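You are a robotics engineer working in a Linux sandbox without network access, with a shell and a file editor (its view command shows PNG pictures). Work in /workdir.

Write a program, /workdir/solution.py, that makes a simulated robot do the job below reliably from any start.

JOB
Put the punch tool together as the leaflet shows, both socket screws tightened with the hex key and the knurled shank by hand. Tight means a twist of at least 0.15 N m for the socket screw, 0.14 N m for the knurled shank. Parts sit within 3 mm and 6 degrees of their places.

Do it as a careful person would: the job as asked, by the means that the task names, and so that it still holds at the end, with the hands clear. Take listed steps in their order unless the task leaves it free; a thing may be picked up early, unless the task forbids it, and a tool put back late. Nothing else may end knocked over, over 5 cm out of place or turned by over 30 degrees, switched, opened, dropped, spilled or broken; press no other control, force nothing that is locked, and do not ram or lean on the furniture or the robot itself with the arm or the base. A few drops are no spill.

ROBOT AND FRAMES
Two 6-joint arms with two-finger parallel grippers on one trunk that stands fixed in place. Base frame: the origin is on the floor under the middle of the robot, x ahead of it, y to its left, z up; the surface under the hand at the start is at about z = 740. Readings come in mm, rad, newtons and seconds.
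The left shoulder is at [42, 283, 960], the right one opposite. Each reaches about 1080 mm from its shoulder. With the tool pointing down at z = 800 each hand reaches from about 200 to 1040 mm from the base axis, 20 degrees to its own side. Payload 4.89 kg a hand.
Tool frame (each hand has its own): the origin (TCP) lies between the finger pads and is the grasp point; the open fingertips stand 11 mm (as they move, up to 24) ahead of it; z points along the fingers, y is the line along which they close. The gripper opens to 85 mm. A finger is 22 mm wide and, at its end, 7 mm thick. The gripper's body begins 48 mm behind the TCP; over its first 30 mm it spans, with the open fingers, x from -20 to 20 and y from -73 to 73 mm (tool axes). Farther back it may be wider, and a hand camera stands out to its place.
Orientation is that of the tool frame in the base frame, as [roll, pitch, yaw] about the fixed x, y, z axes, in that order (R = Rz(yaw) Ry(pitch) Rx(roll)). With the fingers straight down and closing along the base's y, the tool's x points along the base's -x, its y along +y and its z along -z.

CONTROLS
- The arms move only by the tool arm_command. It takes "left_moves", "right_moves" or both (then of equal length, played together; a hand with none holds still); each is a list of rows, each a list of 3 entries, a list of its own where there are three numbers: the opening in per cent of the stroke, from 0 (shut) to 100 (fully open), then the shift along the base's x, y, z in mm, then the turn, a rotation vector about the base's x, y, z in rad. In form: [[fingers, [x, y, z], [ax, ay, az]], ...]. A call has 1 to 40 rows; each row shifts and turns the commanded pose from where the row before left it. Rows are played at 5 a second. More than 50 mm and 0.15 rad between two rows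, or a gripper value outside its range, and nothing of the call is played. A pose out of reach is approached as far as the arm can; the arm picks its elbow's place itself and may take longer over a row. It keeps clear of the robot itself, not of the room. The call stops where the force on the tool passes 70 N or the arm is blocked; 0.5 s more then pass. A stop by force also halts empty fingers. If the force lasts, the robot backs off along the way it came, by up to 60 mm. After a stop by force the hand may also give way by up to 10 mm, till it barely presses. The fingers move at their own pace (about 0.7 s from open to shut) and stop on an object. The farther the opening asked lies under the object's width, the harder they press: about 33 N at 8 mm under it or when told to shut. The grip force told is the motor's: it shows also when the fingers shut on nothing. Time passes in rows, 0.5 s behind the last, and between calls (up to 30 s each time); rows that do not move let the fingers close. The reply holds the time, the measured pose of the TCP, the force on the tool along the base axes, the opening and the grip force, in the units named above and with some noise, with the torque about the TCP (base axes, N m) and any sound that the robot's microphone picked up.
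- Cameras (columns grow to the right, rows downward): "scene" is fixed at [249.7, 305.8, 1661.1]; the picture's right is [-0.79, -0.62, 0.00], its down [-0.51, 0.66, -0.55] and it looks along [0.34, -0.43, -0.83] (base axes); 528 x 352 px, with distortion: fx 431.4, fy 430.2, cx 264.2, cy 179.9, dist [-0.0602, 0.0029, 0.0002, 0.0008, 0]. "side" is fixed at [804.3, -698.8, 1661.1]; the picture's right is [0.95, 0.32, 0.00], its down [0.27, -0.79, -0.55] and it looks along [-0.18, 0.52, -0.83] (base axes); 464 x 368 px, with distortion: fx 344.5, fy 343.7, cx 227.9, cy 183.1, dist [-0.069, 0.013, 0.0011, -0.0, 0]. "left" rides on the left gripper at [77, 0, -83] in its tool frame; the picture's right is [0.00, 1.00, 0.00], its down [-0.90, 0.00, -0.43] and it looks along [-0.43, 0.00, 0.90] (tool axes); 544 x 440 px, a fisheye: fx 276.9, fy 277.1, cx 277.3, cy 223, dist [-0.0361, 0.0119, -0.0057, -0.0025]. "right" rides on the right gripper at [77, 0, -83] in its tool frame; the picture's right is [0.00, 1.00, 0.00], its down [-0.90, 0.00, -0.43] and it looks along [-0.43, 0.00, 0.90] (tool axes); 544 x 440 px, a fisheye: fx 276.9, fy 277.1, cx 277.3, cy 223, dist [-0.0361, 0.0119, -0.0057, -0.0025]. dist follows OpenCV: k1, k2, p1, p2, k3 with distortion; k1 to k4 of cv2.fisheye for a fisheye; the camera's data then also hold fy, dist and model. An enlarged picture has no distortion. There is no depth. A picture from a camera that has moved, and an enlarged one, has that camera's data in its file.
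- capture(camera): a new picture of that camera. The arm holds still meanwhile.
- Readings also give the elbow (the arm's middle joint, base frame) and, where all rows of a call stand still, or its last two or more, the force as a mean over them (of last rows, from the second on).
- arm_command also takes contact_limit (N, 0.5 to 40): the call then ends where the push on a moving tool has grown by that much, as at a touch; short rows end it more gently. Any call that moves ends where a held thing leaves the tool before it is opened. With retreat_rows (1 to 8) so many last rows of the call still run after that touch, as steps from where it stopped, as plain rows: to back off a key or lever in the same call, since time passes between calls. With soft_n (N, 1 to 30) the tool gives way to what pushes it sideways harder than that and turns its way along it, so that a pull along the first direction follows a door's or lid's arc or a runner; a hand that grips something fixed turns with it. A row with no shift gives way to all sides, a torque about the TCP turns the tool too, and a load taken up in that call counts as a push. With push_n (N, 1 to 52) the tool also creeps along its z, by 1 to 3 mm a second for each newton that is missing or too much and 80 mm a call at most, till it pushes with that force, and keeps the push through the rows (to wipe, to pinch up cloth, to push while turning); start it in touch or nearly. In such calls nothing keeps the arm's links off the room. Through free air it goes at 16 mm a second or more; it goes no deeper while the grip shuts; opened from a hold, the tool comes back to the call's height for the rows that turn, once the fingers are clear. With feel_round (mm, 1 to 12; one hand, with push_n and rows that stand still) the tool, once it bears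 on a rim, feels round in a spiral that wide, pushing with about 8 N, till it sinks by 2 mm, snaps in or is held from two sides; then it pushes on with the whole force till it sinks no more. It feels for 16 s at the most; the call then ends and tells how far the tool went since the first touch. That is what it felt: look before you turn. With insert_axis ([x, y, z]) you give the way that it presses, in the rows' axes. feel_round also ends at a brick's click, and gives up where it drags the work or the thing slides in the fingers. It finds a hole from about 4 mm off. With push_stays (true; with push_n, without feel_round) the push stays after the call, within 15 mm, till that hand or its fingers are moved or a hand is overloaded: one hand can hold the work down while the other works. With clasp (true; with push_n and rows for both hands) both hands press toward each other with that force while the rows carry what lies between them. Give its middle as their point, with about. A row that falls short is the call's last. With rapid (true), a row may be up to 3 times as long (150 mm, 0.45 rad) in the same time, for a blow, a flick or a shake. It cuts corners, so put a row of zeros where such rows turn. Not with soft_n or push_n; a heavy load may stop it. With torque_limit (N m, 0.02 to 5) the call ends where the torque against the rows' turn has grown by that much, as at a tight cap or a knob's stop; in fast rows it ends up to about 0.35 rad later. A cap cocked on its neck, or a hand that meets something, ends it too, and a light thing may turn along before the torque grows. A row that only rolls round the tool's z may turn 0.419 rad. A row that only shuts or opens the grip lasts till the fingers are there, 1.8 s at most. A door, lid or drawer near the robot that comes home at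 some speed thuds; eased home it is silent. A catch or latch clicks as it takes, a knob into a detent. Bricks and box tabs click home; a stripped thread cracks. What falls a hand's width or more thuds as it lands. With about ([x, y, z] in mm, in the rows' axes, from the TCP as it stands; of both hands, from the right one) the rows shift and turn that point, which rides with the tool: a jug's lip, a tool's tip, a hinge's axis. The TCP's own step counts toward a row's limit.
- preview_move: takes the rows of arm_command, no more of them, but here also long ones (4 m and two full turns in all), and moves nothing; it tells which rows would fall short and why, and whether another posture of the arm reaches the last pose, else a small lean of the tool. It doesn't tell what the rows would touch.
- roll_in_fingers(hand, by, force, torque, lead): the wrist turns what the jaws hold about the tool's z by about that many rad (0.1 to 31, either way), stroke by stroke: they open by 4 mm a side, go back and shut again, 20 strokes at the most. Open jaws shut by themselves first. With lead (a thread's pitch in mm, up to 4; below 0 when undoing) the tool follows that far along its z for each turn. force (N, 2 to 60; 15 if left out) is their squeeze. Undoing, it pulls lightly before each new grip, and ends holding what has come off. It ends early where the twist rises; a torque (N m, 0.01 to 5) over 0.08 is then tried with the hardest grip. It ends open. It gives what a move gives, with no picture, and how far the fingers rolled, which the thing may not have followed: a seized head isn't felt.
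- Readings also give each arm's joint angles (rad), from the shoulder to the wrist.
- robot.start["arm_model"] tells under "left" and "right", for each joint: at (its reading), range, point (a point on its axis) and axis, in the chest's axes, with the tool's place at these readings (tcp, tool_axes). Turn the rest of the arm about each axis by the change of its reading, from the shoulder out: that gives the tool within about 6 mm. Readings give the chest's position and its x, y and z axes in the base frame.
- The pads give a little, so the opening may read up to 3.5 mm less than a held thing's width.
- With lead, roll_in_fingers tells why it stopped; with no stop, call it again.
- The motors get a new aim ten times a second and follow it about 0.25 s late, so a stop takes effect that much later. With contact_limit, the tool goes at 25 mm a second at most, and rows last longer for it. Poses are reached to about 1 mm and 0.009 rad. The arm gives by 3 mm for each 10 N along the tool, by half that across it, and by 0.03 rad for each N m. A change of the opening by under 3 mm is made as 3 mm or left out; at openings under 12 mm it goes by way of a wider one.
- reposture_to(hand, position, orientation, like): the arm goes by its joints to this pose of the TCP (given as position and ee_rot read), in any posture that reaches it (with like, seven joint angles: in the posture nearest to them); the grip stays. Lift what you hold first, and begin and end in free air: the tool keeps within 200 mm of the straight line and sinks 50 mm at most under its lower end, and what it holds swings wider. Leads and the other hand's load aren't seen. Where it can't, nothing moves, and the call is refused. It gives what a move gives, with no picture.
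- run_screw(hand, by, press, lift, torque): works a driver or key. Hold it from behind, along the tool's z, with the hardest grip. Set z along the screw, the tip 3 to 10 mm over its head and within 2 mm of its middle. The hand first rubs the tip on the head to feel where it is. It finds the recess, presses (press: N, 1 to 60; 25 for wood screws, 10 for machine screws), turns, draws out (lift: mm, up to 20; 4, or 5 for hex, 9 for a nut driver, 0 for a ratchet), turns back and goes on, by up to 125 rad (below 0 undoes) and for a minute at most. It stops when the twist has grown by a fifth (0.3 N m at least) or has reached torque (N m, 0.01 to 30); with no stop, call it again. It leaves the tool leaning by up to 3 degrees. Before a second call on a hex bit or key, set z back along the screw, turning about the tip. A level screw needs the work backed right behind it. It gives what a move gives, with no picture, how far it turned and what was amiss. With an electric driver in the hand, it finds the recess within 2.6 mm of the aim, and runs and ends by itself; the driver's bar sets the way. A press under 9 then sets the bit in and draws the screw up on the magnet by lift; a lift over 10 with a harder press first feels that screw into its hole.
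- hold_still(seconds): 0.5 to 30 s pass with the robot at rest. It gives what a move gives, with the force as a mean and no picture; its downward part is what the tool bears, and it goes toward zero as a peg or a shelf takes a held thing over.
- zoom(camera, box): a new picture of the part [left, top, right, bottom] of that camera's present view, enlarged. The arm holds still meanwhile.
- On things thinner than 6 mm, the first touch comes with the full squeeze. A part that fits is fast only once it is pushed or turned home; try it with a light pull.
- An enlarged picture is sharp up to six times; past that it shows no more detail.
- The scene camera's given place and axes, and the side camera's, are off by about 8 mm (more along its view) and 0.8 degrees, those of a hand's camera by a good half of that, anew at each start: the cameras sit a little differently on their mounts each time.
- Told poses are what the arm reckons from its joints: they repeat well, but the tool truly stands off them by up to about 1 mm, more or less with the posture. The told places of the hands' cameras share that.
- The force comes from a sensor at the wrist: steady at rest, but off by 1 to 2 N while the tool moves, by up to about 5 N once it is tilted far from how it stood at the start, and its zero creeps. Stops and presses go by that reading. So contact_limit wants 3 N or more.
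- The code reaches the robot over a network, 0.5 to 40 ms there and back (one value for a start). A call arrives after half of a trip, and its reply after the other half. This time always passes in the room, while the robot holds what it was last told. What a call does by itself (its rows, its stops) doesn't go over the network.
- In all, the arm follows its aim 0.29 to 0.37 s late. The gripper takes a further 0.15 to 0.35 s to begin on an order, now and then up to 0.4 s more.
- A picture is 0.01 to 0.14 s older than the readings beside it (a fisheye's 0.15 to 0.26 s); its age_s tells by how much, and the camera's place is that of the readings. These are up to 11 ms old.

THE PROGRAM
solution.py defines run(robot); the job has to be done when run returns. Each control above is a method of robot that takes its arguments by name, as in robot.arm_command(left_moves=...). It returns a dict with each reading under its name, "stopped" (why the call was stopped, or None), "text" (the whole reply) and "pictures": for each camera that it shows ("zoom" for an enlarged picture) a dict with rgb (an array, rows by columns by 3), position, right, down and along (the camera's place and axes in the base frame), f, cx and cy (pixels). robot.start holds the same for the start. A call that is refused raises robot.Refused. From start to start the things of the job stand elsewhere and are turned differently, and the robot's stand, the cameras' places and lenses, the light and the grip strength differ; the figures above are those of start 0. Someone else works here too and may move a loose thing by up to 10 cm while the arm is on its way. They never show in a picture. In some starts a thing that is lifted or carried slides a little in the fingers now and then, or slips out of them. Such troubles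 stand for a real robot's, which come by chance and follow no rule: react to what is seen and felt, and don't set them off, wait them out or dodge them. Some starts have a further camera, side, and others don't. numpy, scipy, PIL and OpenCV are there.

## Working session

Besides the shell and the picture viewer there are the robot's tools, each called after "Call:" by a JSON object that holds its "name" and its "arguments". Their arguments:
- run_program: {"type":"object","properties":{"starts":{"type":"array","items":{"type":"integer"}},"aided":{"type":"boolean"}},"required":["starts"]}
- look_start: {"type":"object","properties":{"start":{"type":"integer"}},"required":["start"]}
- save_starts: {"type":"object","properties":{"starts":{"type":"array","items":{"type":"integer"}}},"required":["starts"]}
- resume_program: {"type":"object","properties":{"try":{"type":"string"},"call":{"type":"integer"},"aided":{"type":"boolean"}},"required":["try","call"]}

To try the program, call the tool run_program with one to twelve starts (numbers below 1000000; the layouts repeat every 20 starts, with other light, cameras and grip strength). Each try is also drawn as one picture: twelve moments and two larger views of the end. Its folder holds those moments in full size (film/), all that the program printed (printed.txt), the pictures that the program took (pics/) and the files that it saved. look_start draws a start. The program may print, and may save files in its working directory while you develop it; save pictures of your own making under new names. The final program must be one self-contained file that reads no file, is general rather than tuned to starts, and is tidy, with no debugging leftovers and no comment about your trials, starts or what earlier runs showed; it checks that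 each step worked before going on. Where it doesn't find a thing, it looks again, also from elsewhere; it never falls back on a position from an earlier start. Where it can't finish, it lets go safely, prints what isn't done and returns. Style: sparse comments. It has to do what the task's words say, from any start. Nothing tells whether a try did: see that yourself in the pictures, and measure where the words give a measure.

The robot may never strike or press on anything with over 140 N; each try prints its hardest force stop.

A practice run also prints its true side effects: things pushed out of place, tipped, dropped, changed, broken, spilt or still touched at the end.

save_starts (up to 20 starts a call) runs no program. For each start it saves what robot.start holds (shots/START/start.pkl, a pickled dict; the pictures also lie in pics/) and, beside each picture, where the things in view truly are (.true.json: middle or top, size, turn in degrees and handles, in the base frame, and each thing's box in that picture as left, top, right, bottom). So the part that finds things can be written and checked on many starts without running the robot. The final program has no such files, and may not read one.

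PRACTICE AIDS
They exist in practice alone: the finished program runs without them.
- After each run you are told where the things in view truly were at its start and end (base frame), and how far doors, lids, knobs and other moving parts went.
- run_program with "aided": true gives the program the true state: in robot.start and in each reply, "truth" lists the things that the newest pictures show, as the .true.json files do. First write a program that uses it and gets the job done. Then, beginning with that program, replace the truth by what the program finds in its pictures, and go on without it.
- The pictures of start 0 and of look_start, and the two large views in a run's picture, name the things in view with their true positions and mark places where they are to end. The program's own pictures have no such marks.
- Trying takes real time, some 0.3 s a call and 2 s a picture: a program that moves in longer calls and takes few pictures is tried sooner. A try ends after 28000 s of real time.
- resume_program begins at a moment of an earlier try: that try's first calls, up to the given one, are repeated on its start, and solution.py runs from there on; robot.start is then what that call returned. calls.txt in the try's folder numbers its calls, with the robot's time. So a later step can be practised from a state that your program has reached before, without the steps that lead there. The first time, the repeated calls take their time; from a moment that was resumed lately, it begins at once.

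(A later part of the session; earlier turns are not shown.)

```bash
cd /workdir && cat src/b_parts.py src/d_survey.py src/z_debug.py; cat build.py
```

```text
# ---------------------------------------------------------------- the parts

def pair(radius, low, high, x, y, chamfer=0.01):
    return [hole(radius, low, high, x, side * y, chamfer) for side in (-1, 1)]


BASE = Shape('base', [Box((-42, -105, 0), (42, 105, 28))],
             pair(8.15, 6, 28, -8, 82, 1) + pair(10.15, 14, 28, -8, 48, 1)
             + pair(4.15, 14, 28, 20, 48, 1) + pair(4.15, 14, 28, 20, 18, 1), 'grey')
DOWEL = Shape('dowel pin', [Cylinder(4, 0, 38, 1)], colour='grey')
BUTTON = Shape('die button', [Cylinder(10, 0, 24, 1)], [hole(4.5, 0, 24)], 'grey')
STRIPPER = Shape('stripper plate', [Box((-27, -62, 13), (27, 62, 19)), Box((3, -62, 0), (27, 62, 13))],
                 pair(5, 13, 19, -13, 48) + pair(4.3, 0, 19, 15, 48) + pair(4.3, 0, 19, 15, 18), 'grey')
SCREW = Shape('socket screw', [Cylinder(3.9, 0, 27, 0.3), Cylinder(6.5, 27, 35, 0.3)], [hole(3.2, 31, 35)], 'grey')
PILLAR = Shape('guide pillar', [Cylinder(8, 0, 110, 2)], colour='grey')
SPRING = Shape('die spring', [Cylinder(12.8, 0, 41)], [hole(8.75, 0, 41)], 'red')
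BUSH = Shape('guide bush', [Cylinder(14, 0, 4, 0.5), Cylinder(11, 3, 24, 0.5)], [hole(8.2, 0, 24, chamfer=0.5)], 'gold')
BAR = Shape('punch bar', [Box((-15, -100, 0), (15, 100, 12))],
            pair(11.2, 0, 12, 0, 82, 1) + pair(4.5, 0, 12, 0, 48, 1), 'grey')
PUNCH = Shape('round punch', [Cylinder(4, 0, 42), Cylinder(7, 42, 50, 0.5)], colour='gold')
HEAD = Shape('head plate', [Box((-15, -100, 0), (15, 100, 7)), Cylinder(4.9, 6, 19, 1)], pair(8.7, 0, 7, 0, 82), 'blue')
SHANK = Shape('knurled shank', [Cylinder(13.5, 0, 13, 0.3), Cylinder(13.4, 2, 36.3, 2)], colour='grey')
RACK = Shape('rack', [Box((-45, -100, 0), (45, 100, 32)), Box((-45, -118, 0), (45, 118, 12))],
             [hole(5.2, 14, 32, x, y) for x in (-25, 25) for y in (-75, -25, 25, 75) if min(x, y) < 0]
             + [hole(9.2, 14, 32, 25, y) for y in (25, 75)])
TRESTLE = Shape('trestle', [Box((-58, -82, 0), (58, 82, 12))]
                + [Box((-46, y - 4.5, 0), (46, y + 4.5, 20)) for y in (-62, 62)])
STAND = Shape('key stand', [Box((-14, -14, 0), (14, 14, 56)), Box((-25, -30, 0), (25, 30, 12))], [hole(5.5, 14, 56)])
BLADE = Shape('blade', [Box((-2.95, -1.7, 0), (2.95, 1.7, 125), pose(turn=Z * k * PI / 3)) for k in range(3)], step=0.4)
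KEY = Shape('hex key', [Cylinder(3.3, 0, 130), Cylinder(9, -42.3, 42.3, 2, pose(Z * 130, Y * PI / 2))], colour='gold')
MARGIN = Shape('lower margin of the leaflet', [Box((0, -210, 0), (30, 210, 1))], colour='grey')
SHEET = Shape('sheet', [Box((0, -210, 0), (1, 210, 297), pose(turn=Y * 0.47))])
LEAFLET = Shape('leaflet', [Box((-4, y - 36, 0), (20, y + 36, 305), pose(turn=Y * 0.47))
                            for y in steps(-216, 216, 72)], colour='grey')

# In the leaflet's order: the part, where its foot sits on the base, and how far above that it starts to enter.
STEPS = [(shape, (x, side * y, z), entry) for shape, x, y, z, entry in (
    (DOWEL, 20, 48, 14, 14), (BUTTON, -8, 48, 14, 14), (STRIPPER, 5, 0, 28, 24), (SCREW, 20, 18, 27.5, 19.5),
    (PILLAR, -8, 82, 5, 23), (SPRING, -8, 82, 28, 87), (BUSH, -8, 82, 69, 46), (BAR, -8, 0, 73, 42),
    (PUNCH, -8, 48, 43, 42), (HEAD, -8, 0, 93, 22), (SHANK, -8, 0, 105, 7)) for side in ((-1, 1) if y else (0,))]
KIT = [shape for shape, _, _ in STEPS] + [KEY]
PLATES = (STRIPPER, BAR, HEAD)
PRESS_FITS = (DOWEL, BUTTON, BAR)
LOOKALIKES = {DOWEL: SCREW, SCREW: DOWEL, BUTTON: SHANK}
SHANK_THREAD, SHANK_PITCH = 5.0, 1.5
HOLE_FLOOR = 14

# The width between the pads, the height of the fingertips in a straight grip, and that of a slanted grip.
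GRIPS = {DOWEL: (8, 24, 31), BUTTON: (20, 15.5, 22), STRIPPER: (54, 3, 14.5), SCREW: (13, 28, 31), PILLAR: (16, 82, 65),
         SPRING: (25, 24, 28), BUSH: (22, 9, 21), BAR: (30, -4, 1.5), PUNCH: (14, 42.5, 46), HEAD: (30, -4, 1.5),
         SHANK: (27, 17, 24), KEY: (18, 106, 100)}


def fingertip(opening):
    """How far the fingertips stand ahead of the TCP."""
    return np.sqrt(57 ** 2 - (opening / 2 - 5) ** 2) - 32.8


@functools.cache
def gripper(opening):
    """Its first four solids are the fingers' ends."""
    h, t = opening / 2, fingertip(opening)
    finger = [((-11, h, t - 38), (11, h + 7, t)), ((-7.5, h + 7, t - 40), (7.5, h + 13, t - 6)),
              ((-15, h, t - 46), (15, h + 20, t - 38)), ((-16, h - 2, t - 60), (16, h + 33, t - 46)),
              ((-20, 0.6 * h, t - 76), (20, min(76, h + 46), t - 60)),
              ((-20, 0, -103), (20, min(76, h + 63), min(-50, t - 74)))]
    solids = [Box(low, high, pose(turn=Z * side)) for low, high in finger for side in (0, PI)]
    return Shape('gripper', solids + [Box((-20, -30, -70), (20, 30, -48)), Cylinder(39, -215, -103),
                                      Box((-58, -17, -126), (-33, 17, -86)), Box((62, -18, -122), (92, 18, -85)),
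                                      Box((36, -18, -130), (101, 18, -102))])


def wood_in(views):
    """The chroma of the bench, which fills most of these whole views."""
    values = np.vstack([chroma(blur(v.rgb, 1))[v.uncovered() > 0][::7] for v in views])
    warmth = values.sum(1)
    return np.median(values[warmth > np.percentile(warmth, 80) - 0.2], 0)


class Survey:
    """Joins whole views into maps of level planes, without the known things, and finds shapes in them."""

    def __init__(self, views, cell, known=()):
        self.views, self.cell, self.maps = views, cell, {}
        self.free = [v.uncovered(known) for v in views]

    def flatten(self, view, free, grid, height):
        """The cells that the view covers, its weighted layers there, and last the weight."""
        eye = view.eye
        low, high = ((eye[:2] + side * 1.3 * (eye[2] - height) - grid[0, 0]) / self.cell for side in (-1, 1))
        part = tuple(slice(int(np.clip(a, 0, n - 9)), int(np.clip(b, 9, n))) for a, b, n in zip(low, high, grid.shape))
        spots = grid[part]
        pixels = view.project(np.dstack([spots, np.full(spots.shape[:2], height)]))
        slant = norm(spots - eye[:2], axis=2) / (eye[2] - height)
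        weight = np.float32(np.maximum(2 * blur(sample(free, pixels), 2) - 1, 0) / (0.3 + slant ** 2) ** 2)
        rgb = sample(blur(view.rgb, self.cell / 3.5), pixels)
        weight[rgb[..., 1] > 235] *= 0.1
        layers = np.dstack([edge_field(rgb, 0.5), chroma(rgb) - view.calibration.wood, np.ones_like(weight)])
        return part, layers * weight[..., None]

    def at(self, height, within):
        """On a level plane: the cells' places, the edge field, the chroma relative to wood, and what is seen."""
        key = 2 * round(height / 2), within.tobytes()
        if key not in self.maps:
            low, high = within.min((0, 1)) - 60, within.max((0, 1)) + 60
            grid = np.moveaxis(np.mgrid[low[0]:high[0]:self.cell, low[1]:high[1]:self.cell], 0, -1)
            total = np.zeros(grid.shape[:2] + (5,), np.float32)
            for view, free in zip(self.views, self.free):
                part, layers = self.flatten(view, free, grid, key[0])
                total[part] += layers
            self.maps = {key: [grid, *np.split(total / (total[..., 4:] + 0.01), [2, 4], -1)]}
        return self.maps[key]

    def top(self, within):
        """The outline of the bench's top, 25 mm in from its edges."""
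        grid, _, colour, seen = self.at(TABLE, within)
        wood = (tint('wood', colour) * seen[..., 0] > 0.7).astype(np.uint8)
        wood = cv2.erode(cv2.medianBlur(wood, 5), np.ones((int(50 / self.cell) | 1,) * 2))
        _, labels, sizes, _ = cv2.connectedComponentsWithStats(wood)
        return cv2.convexHull(grid[labels == 1 + sizes[1:, cv2.CC_STAT_AREA].argmax()].astype(np.float32))

    def template(self, shape, rest, half):
        """The shape from straight above: its edges, its body against its surround, and their height."""
        back = inv(rest)
        points, tangents, weights = shape.outline(apply(back, Z * 1e5))
        points, tangents = apply(rest, points), unit((tangents @ rest[:3, :3].T)[:, :2])
        spots = (np.moveaxis(np.indices((2 * half + 1,) * 2), 0, -1) - half) * self.cell
        top = points[:, 2].max()
        body = np.min([shape.distance(apply(back, np.dstack([spots, np.full(spots.shape[:2], z)])), not shape.round)
                       for z in top - np.arange(0.5, 20, 2)], 0) < 0
        ring = (cv2.dilate(body.astype(np.uint8), np.ones((int(13 / self.cell) | 1,) * 2)) > 0) & ~body
        lying = shape.round and abs(rest[2, 2]) < 0.7
        weights = weights * (lying | (points[:, 2] > top - 14))
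        height = apply(rest, shape.middle)[2] if lying else weights @ points[:, 2] / weights.sum()
        contrast = np.float32(body / body.sum() - 0.7 * ring / ring.sum())
        return points[:, :2], tangents, weights / weights.sum(), contrast, height

    def find(self, shape, rest, within, count=1, span=2 * PI):
        """The likeliest (score, thing) of a shape that rests so, anywhere within an outline."""
        rest = pose(-apply(rest, shape.middle) * (X + Y)) @ rest
        reach = norm(apply(rest, shape.skin)[:, :2], axis=1).max()
        half = int(reach / self.cell) + 6
        points, tangents, weights, body, height = self.template(shape, rest, half)
        grid, field, colour, _ = self.at(height, within)
        layers = np.dstack([blur(field, 0.8), tint(shape.colour, colour) if shape.colour else 0 * field[..., 0]])
        layers = cv2.copyMakeBorder(layers, *[half] * 4, cv2.BORDER_CONSTANT)
        best, best_yaw = np.zeros((2, *grid.shape[:2]))
        standing = shape.round and abs(rest[2, 2]) > 0.99
        for yaw in [0] if standing else steps(-span / 2, span / 2, 2.5 * self.cell / reach):
            R = pose(turn=Z * yaw)[:2, :2]
            kernel = np.zeros(body.shape + (3,), np.float32)
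            i, j = np.round(points @ R.T / self.cell + half).astype(int).T
            np.add.at(kernel[..., :2], (i, j), doubled(tangents @ R.T) * [1, -1] * weights[:, None])
            kernel[..., 2] = cv2.warpAffine(body, cv2.getRotationMatrix2D((half, half), np.degrees(yaw), 1), body.shape)
            score = cv2.matchTemplate(layers, kernel, cv2.TM_CCORR)
            best_yaw[score > best] = yaw
            best = np.maximum(best, score)
        best *= cv2.fillConvexPoly(0 * best, ((within - grid[0, 0]) / self.cell)[..., ::-1].astype(np.int32), 1)
        found = []
        for _ in range(count):
            cell = np.unravel_index(best.argmax(), best.shape)
            found.append((best[cell], Thing(shape, pose((*grid[cell], 0), Z * best_yaw[cell]) @ rest)))
            cv2.circle(best, (int(cell[1]), int(cell[0])), int(max(0.7 * reach, 12) / self.cell), -1, -1)
        return found


def resting(shape, floor=TABLE):
    """The ways in which a part can rest on a level surface: upright, lying, upside down."""
    upright = pose(Z * floor)
    if not shape.round:
        return [upright]
    first, last = shape.solids[0], shape.solids[-1]
    span = last.low if last.radius > first.radius else last.high - first.high * (first is not last)
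    lying = pose(turn=Y * (PI / 2 - np.arctan2(last.radius - first.radius, span)))
    lying[2, 3] = floor - apply(lying, shape.skin)[:, 2].min()
    return [upright, lying, pose(Z * (floor + shape.size[2]), Y * PI)]


# ---- debug wrappers (not part of the final file)
import os,pickle,time,traceback
cv2.setNumThreads(1)
np.set_printoptions(precision=1,suppress=True,linewidth=200)
LOG=open('log.txt','w');_G={'t':0,'n':0,'pic':0}
def log(*a): print('%4d #%d'%(_G['t'],_G['n']),*a,file=LOG,flush=True)
def show(T): return '%s z%s'%(T[:3,3].round(1),np.array2string(T[:3,2],precision=3))
def _fmt(v):
    if isinstance(v,Thing): return f'<{v.shape.name} {show(v.at)}>'
    if isinstance(v,Shape): return v.name
    if isinstance(v,Arm): return v.side
    if isinstance(v,View): return 'v'
    if isinstance(v,np.ndarray): return show(v) if v.shape==(4,4) else str(v.round(1)) if v.size<8 else 'arr'
    if isinstance(v,(float,np.floating)): return '%.2f'%v
    if isinstance(v,(list,tuple)): return '('+', '.join(map(_fmt,v[:4]))+')'
    return str(v)[:100]
def _wrap(cls,name,pre=False):
    f=getattr(cls,name)
    def g(self,*a,**k):
        if pre: log('>'+name,*map(_fmt,a))
        try: r=f(self,*a,**k)
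        except Trouble as e:
            log('!'+name,e);raise
        log(name,*([] if pre else map(_fmt,a)),'=',_fmt(r));return r
    setattr(cls,name,g)
for _n in ('calibrate','plan_grasp','plan_setting_down','insert','press','fell_into','stroke','pick'): _wrap(Job,_n)
for _n in ('fit','look_again','set_down','recover','tighten','screw_on','park','drag','follow_base'): _wrap(Job,_n,True)
_lower=Job.lower
def lower(arm,home,short,entry):
    r=_lower(arm,home,short,entry);log('lower',arm.side,show(arm.tool),'%.2f = %.2f'%(short,r));return r
Job.lower=staticmethod(lower)
def _overlay(tag,views,things):
    ims=[]
    if not views: return
    for v in views:
        im=(255*(v.rgb[:,:,::-1]/255.)**.7).astype(np.uint8)
        for sh,T in things:
            for u in v.trace(sh,T,())[1]: im[int(u[1]+.5),int(u[0]+.5)]=(0,255,0)
        ims.append(cv2.resize(im,(544,544)) if im.shape[:2]!=(544,544) else im)
    cv2.imwrite('o%04d_%s.jpg'%(_G['n'],tag.replace(' ','_')),np.hstack(ims),[cv2.IMWRITE_JPEG_QUALITY,92])
_call=Arm.call
def call(self,control,**k):
    _G['n']+=1;rows=k.get(self.side+'_moves')
    try: return _call(self,control,**k)
    finally:
        _G['t']=self.readings['time_s'];st=self.readings.get('stopped') or ''
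        if control not in ('zoom','capture'):
            log('    .',self.side[0],control[:4],len(rows or ()),{a:b for a,b in k.items() if a in ('push_n','contact_limit','feel_round')} or '',self.place,'F',self.force,'Tz %.2f'%self.read('ft_torque')[2],'op',self.opening,'q%.1f'%self.read('joint angles')[6],st[:110])
            for l in self.readings['text'].split('\n'):
                if l and not l.startswith(('left_','right_','chest','time_s','left joints','right joints','stops so far','Played','played')) and not (st and st[:20] in l) and 'mean' not in l: log('    TEXT',l[:300])
Arm.call=call
_search=search
def search(shape,start,views,*a,**k):
    r=_search(shape,start,views,*a,**k);_G['last']=(views,shape,r[0])
    if views and views[0].fisheye is None: log('   search',shape.name,len(views),'d',r[0][:3,3]-start[:3,3],'a %.3f s %.2f'%(angle_between(r[0][:3,2],start[:3,2]),r[1]))
    return r
_anchor=anchor
def anchor(view,things,point,*a):
    c=view.centre.copy();s=_anchor(view,things,point,*a);log('   anchor',(view.centre-c)/view.scale(point),'%.2f'%s);return s
_gauge=Job.gauge
_register=Job.register
def register(self,views,*a):
    _G['views']=views;_register(self,views,*a)
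Job.register=register
def gauge(self,arm,mouth,*a):
    try: _gauge(self,arm,mouth,*a);log('gauge',_fmt(arm.held))
    finally:
        if arm.held: _overlay('gauge '+arm.held.shape.name,_G['views'],[arm.load]+[t for t in self.bench.things() if t.gap(mouth[None])<12])
Job.gauge=gauge
_examine=Bench.examine
def examine(self,thing,views):
    s=_examine(self,thing,views);log('examine',_fmt(thing),'%.2f'%s);_overlay('exam '+thing.shape.name,views,[thing]);return s
Bench.examine=examine
_small=Bench.spot_small
def spot_small(self,views,within):
    old=list(self.loose);_small(self,views,within)
    log('spotted',*[_fmt(t) for t in self.loose if t not in old and (len(old)>4 or t.at[2,2]<.9)],'missing',[s.name for s in self.missing()])
    pickle.dump({'fixed':[(t.shape.name,t.at) for t in self.fixed.values()],'loose':[(t.shape.name,t.at) for t in self.loose],'fitted':[(t.shape.name,t.at) for t in self.fitted],'top':self.top,
                 'cal':{a.side:vars(a.calibration) for a in _G['job'].arms}},open('bench%04d.pkl'%_G['n'],'wb'))
Bench.spot_small=spot_small
_init=Job.__init__
def init(self,robot): _init(self,robot);_G['job']=self
Job.__init__=init
_finish=Job.finish
def finish(self):
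    _finish(self)
    if not self.bench.fitted: return
    p=apply(self.bench.base,65*Z);vs=[]
    for a in self.arms: self.watch(a,p);vs.append(a.picture(p,115))
    out=[]
    for t in self.bench.fitted:
        if t.shape is SHANK:
            T,s=refine(*t,vs,[.5,.5,3,.02,.02,.01],4,self.bench.things(t));out.append('shank %s %.2f knurl %.0f/%.0f'%(show(inv(self.bench.base)@T),s,knurl_showing(T,vs),knurl_showing(Thing(SHANK,T).reversed().at,vs)))
    log('FINAL',*out,'base',self.bench.base[:3,3],'cpu %.0f'%time.process_time());_overlay('final',vs,[])
Job.finish=finish
_run=run
def run(robot):
    try: _run(robot)
    except Exception:
        log('CRASH',traceback.format_exc());raise
import glob,sys
fs=sorted(glob.glob('/workdir/src/[a-y]_*.py'))+sys.argv[1:]
open('/workdir/solution.py','w').write(''.join(open(f).read() for f in fs))
```

```bash
cd /workdir && cat src/c_vision.py; python3 build.py src/z_debug.py && python3 -c "import solution" && echo built
```

```text
# ---------------------------------------------------------------- pictures

VIVID = ('gold', 'red')
MOUNT_SPREAD = [4, 4, 7, 0.012, 0.012, 0.012]


def sample(image, pixels):
    flat = pixels.reshape(-1, pixels.shape[-2], 2).astype(np.float32)
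    values = cv2.remap(image, flat, None, cv2.INTER_LINEAR)
    return values.reshape(pixels.shape[:-1] + image.shape[2:])


def blur(image, sigma):
    return cv2.GaussianBlur(image, (0, 0), sigma)


def doubled(normals):
    """Directions at twice their angle, so that light-to-dark equals dark-to-light."""
    a, b = normals[..., 0], normals[..., 1]
    return np.stack([a * a - b * b, 2 * a * b], -1)


def chroma(image):
    """Red over green and green over blue, as logarithms: shadows hardly change them."""
    return -np.diff(np.log(image.astype(np.float32) + 5), axis=-1)


def edge_field(rgb, sigma):
    """At each pixel the edge's direction (doubled) times a strength that saturates at 1."""
    image = blur(rgb.astype(np.float32), sigma)
    level = 8 * (blur(image, 8) + 15)
    mix = np.float32([[1 / 3, 1 / 3, 1 / 3], [0.9, 0, -0.9], [0.4, -0.8, 0.4]])
    gx, gy = (cv2.transform(cv2.Sobel(image, -1, *d) / level, mix) for d in ((1, 0), (0, 1)))
    xx, yy, xy = (gx * gx).sum(2), (gy * gy).sum(2), (gx * gy).sum(2)
    size = np.sqrt(xx + yy)
    return np.dstack([xx - yy, 2 * xy]) / (size * (size + 0.025) + 4e-4)[..., None]


def tint(colour, off_wood):
    """From 0 to 1, how well a chroma, taken relative to the bench's wood, suits a colour."""
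    a, b = off_wood[..., 0], off_wood[..., 1]
    rules = {'grey': lambda: np.minimum(-(a + b) / 0.28 - 0.15, 3.5 + (a + b) / 0.25),
             'blue': lambda: -(a + b) / 0.4 - 1.4,
             'red': lambda: (a - np.maximum(b, 0)) / 0.3 - 0.2,
             'gold': lambda: b / 0.3 - 0.25,
             'wood': lambda: 1.5 - abs(a + b) / 0.15}
    return np.clip(rules[colour](), 0, 1)


class Calibration:
    """What is measured about one hand: its camera's offset, its own, and how wood looks to it."""

    def __init__(self):
        self.mount, self.bias, self.wood = np.zeros(6), np.zeros(3), None


class View:
    """A picture from a hand camera; the screens are what stood in front of it."""

    def __init__(self, picture, calibration, screens=()):
        self.rgb = np.asarray(picture['rgb'])
        self.told = pose(picture['position'])
        axes = np.c_[picture['right'], picture['down'], picture['along']]
        self.told[:3, :3] = Rotation.from_matrix(axes).as_matrix()
        self.focal = np.array([picture['f'], picture.get('fy', picture['f'])], float)
        self.centre = np.array([picture['cx'], picture['cy']], float)
        self.fisheye = picture['dist'] if picture.get('model') == 'fisheye' else None
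        self.calibration, self.screens, self.fields = calibration, list(screens), {}

    @property
    def camera(self):
        return pose(self.calibration.bias) @ self.told @ pose(*self.calibration.mount.reshape(2, 3))

    @property
    def eye(self):
        return self.camera[:3, 3]

    def project(self, points):
        p = apply(inv(self.camera), points)
        if self.fisheye is None:
            return p[..., :2] / np.maximum(p[..., 2:], 1) * self.focal + self.centre
        r = norm(p[..., :2], axis=-1, keepdims=True) + 1e-9
        t = np.minimum(np.arctan2(r, p[..., 2:]), 1.4)
        bent = t * np.polyval([*self.fisheye[::-1], 1], t * t)
        return p[..., :2] / r * bent * self.focal + self.centre

    def scale(self, point):
        """Pixels for each mm at that point."""
        side = unit(np.cross(point - self.eye, self.camera[:3, 1]))
        return norm(self.project(point + side) - self.project(point))

    def shows(self, points, others=()):
        pixels = self.project(points)
        seen = ((pixels > 3) & (pixels < np.array(self.rgb.shape[1::-1]) - 4)).all(-1)
        along = 1 + np.linspace(0, 1, 60)[:, None] ** 1.3 * (norm(self.eye - points, axis=1)[:, None, None] - 45)
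        rays = points[:, None] + unit(self.eye - points)[:, None] * along
        middle, width = rays.mean(0), norm(points - points.mean(0), axis=1).max() + 3
        for shape, at in itertools.chain(self.screens, others):
            back = inv(at)
            if shape.bounds.distance(apply(back, middle)).min() < width:
                near = shape.distance(apply(back, middle)) < width
                seen &= shape.distance(apply(back, rays[:, near]), hollow=True).min(1, initial=1) > -0.3
        return seen

    def covered(self, things, rim):
        mask = np.zeros(self.rgb.shape[:2], np.uint8)
        for shape, at in things:
            for skin in shape.skins:
                sight = apply(inv(self.camera) @ at, skin)
                points = apply(at, skin[sight[:, 2] > np.maximum(25, 0.5 * norm(sight, axis=1))])
                if len(points):
                    hull = cv2.convexHull(np.round(self.project(points)).astype(np.int32))
                    cv2.polylines(cv2.fillConvexPoly(mask, hull, 1), [hull], True, 1, rim)
        return mask > 0

    def uncovered(self, things=()):
        """For a whole view: 1 where it shows neither the gripper nor any of the things."""
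        free = np.zeros(self.rgb.shape[:2], np.float32)
        cv2.circle(free, tuple(self.centre.astype(int).tolist()), int(0.9 * self.focal[0]), 1, -1)
        if things:
            colour = chroma(self.rgb) - self.calibration.wood
            vivid = cv2.dilate(blur(sum(tint(c, colour) for c in VIVID), 1), np.ones((15, 15))) > 0.85
            free *= vivid | ~self.covered(things, 3)
            free *= ~self.covered([t for t in things if t.shape.colour in VIVID], 3)
        return free * ~self.covered(self.screens, 11)

    def field(self, sigma=0.0):
        """The edge field, smoothed by sigma pixels."""
        if 0 not in self.fields:
            self.fields[0] = edge_field(self.rgb, 1.0 if self.fisheye is None else 0.6)
        key = round(2 * sigma) / 2
        if key not in self.fields:
            self.fields[key] = blur(self.fields[0], key)
        return self.fields[key]

    def near(self, radius):
        """For each of eight directions, the clearest edge within about that many pixels."""
        key = 'near', int(np.clip(radius, 0, 20))
        if key not in self.fields:
            turns = np.arange(8) * PI / 4
            along = self.field() @ np.float32([np.cos(turns), np.sin(turns)])
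            along = np.maximum(2 * along - norm(self.field(), axis=2, keepdims=True), 0)
            widened = cv2.dilate((255 * along).astype(np.uint8), np.ones((2 * key[1] + 1,) * 2))
            self.fields[key] = blur(widened, 0.3 + key[1] / 2)
        return self.fields[key]

    def edges(self, shape, at, others):
        """The shape's edges that show: points and tangents in its own frame, and weights."""
        local, tangents, weights = shape.outline(apply(inv(at), self.eye))
        seen = self.shows(apply(at, local), others) if len(local) else []
        return local[seen], tangents[seen], weights[seen]

    def support(self, poses, local, tangents, weights, radius):
        """For each pose, the weight of those edges that have a match within the radius."""
        some = slice(None, None, len(local) // 110 + 1)
        pixels, ahead = (self.project(p[some] @ poses[:, :3, :3].transpose(0, 2, 1) + poses[:, None, :3, 3])
                         for p in (local, local + 0.1 * tangents))
        du, dv = np.moveaxis(ahead - pixels, -1, 0)
        direction = np.round(np.arctan2(-du, dv) * 8 / PI).astype(int) % 8
        cells = np.clip(np.round(pixels), 0, np.array(self.rgb.shape[1::-1]) - 1).astype(int)
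        inside = (abs(cells - pixels) < 1).all(-1)
        return (self.near(radius)[cells[..., 1], cells[..., 0], direction] * inside) @ weights[some] * some.step / 255

    def trace(self, shape, at, others=()):
        """The shape's edges that show: points in its own frame, pixels, normals and weights."""
        local, tangents, weights = self.edges(shape, at, others)
        pixels = self.project(apply(at, local))
        along = unit(self.project(apply(at, local + 0.1 * tangents)) - pixels)
        return local, pixels, along[:, ::-1] * [1, -1], weights


def nearest_edges(view, pixels, normals, reach):
    """How far along each normal the best edge lies, and how clear it is."""
    step = max(0.5, reach / 10)
    offsets = np.arange(-20, 21) * step
    field = sample(view.field(step / 2 if step > 1 else 0), pixels[:, None] + normals[:, None] * offsets[:, None])
    answer = np.maximum((field * doubled(normals)[:, None]).sum(-1), 0)
    a, b, c = answer[:, :-2], answer[:, 1:-1], answer[:, 2:]
    worth = b * (b >= a) * (b > c) * np.exp(-0.5 * (offsets[1:-1] / reach) ** 2)
    best = np.arange(len(pixels)), worth.argmax(1)
    fine = (a[best] - c[best]) / (2 * (a[best] - 2 * b[best] + c[best]) - 1e-9)
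    return offsets[1:-1][best[1]] + step * np.clip(fine, -1, 1), worth[best]


def refine(shape, start, views, spread, reach=2.0, others=(), axes=None, mount=None, slack=0.25):
    """Fits a pose to the edges in the views; returns it with the share of edges that agree.

    spread holds the expected error of start along and about the given axes. With mount,
    the camera's offset is fitted too, in place."""
    axes = pose(apply(start, shape.middle)) if axes is None else axes
    inner = inv(axes) @ start
    origin = np.zeros(6) if mount is None else mount.copy()
    sigma = np.r_[spread, [] if mount is None else MOUNT_SPREAD]
    n = len(sigma)
    q = np.zeros(n + 2 * len(views))
    scales = [v.scale(apply(start, shape.middle)) for v in views]

    def posed(q):
        d = q[:n] * sigma
        if mount is not None:
            mount[:] = origin + d[6:]
        return axes @ pose(d[:3], d[3:6]) @ inner

    score = 0.0
    for stage in np.geomspace(reach, 0.35, 3 if reach < 3 else 5):
        traces = [v.trace(shape, posed(q), others) for v in views]
        for _ in range(4):
            H, g, agree, total = np.eye(len(q)), -q.copy(), 0.0, 10.0
            for k, (view, scale, (local, _, normals, weights)) in enumerate(zip(views, scales, traces)):
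                if len(local) < 5:
                    continue
                own = slice(n + 2 * k, n + 2 * k + 2)
                J = np.zeros((len(local), len(q)))
                nudged = [view.project(apply(posed(q + 1e-3 * e), local)) for e in np.eye(len(q))[:n]]
                pixels = view.project(apply(posed(q), local))
                J[:, :n] = ((np.array(nudged) - pixels) * normals).sum(-1).T / (1e-3 * scale)
                J[:, own] = normals * slack
                width = max(stage * scale, 1.2)
                gap, clear = nearest_edges(view, pixels + q[own] * slack * scale, normals, width)
                w = weights * clear * min(1.0, 60 / weights.sum()) / (0.8 * width / scale) ** 2
                H += J.T @ (J * w[:, None])
                g += J.T @ (w * gap / scale)
                agree, total = agree + weights @ clear, total + weights.sum()
            q += np.linalg.solve(H, g)
            score = agree / total
    return posed(q), score


def search(shape, start, views, spread, others=(), axes=None, slack=0.25):
    """As refine, but first tries thousands of poses, so that start may be far off."""
    axes = pose(apply(start, shape.middle)) if axes is None else axes
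    random = np.random.default_rng(0)
    kept, best = np.zeros((1, 6)), start
    for jitter, width, keep in ((1.2, 1.3, 60), (0.4, 0.8, 20), (0.15, 0.5, 10), (0.06, 0.3, 1)):
        tried = np.vstack([kept, random.choice(kept, 2500) + jitter * random.normal(size=(2500, 6))])
        moves = np.tile(pose(), (len(tried), 1, 1))
        moves[:, :3, 3] = (tried * spread)[:, :3]
        moves[:, :3, :3] = Rotation.from_rotvec((tried * spread)[:, 3:]).as_matrix()
        poses = axes @ moves @ inv(axes) @ start
        scores = -0.002 * (tried ** 2).sum(1)
        for view in views:
            local, tangents, weights = view.edges(shape, best, others)
            radius = width * max(1, spread[0] / 5) * view.scale(apply(best, shape.middle))
            scores += view.support(poses, local, tangents, weights, radius) / (weights.sum() + 20) / len(views)
        kept, best = tried[np.argsort(-scores)[:keep]], poses[scores.argmax()]
    return refine(shape, best, views, spread, 1.0, others, axes, slack=slack)


def align(shape, rough, views, mount):
    """Fits the pose of a large thing together with the camera's offset, which is changed in place."""
    dots, sigma = Thing(shape, pose()).dots, np.r_[10, 10, 3, 0.06, MOUNT_SPREAD]
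    seen = [v.project(apply(search(shape, rough, [v], [9, 9, 4, 0.005, 0.005, 0.04])[0], dots)) for v in views]

    def posed(q):
        mount[:] = (q * sigma)[4:]
        return rough @ pose(q[:3] * sigma[:3], Z * q[3] * sigma[3])

    def misfit(q):
        points = apply(posed(q), dots)
        return np.r_[q, np.ravel([v.project(points) - pixels for v, pixels in zip(views, seen)]) / 8]

    start = posed(least_squares(misfit, np.zeros(10), loss='soft_l1').x)
    return refine(shape, start, views, [8, 8, 5, 0.002, 0.002, 0.03], 4, mount=mount)


def anchor(view, things, point, screens, reach):
    """Shifts the view until the things, above all those near the point, show where they are; returns the score."""
    found = []
    for shape, at in things:
        local, pixels, normals, weights = view.trace(shape, at, [t for t in things + screens if t.at is not at])
        found.append((pixels, doubled(normals), weights / (1 + (norm(apply(at, local) - point, axis=1) / 25) ** 2)))
    pixels, directions, weights = (np.concatenate(v) for v in zip(*found))
    if len(pixels) < 20:
        return 0.0
    grid = np.moveaxis(np.indices((17, 17)) - 8, 0, -1).reshape(-1, 2)
    for step in np.array([reach / 8, 0.09]) * view.scale(point):
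        field = sample(view.field(max(1.0, 0.7 * step)), pixels + step * grid[:, None])
        scores = (field * directions).sum(-1) @ weights / weights.sum()
        view.centre += step * grid[scores.argmax()]
    return scores.max()
built
```

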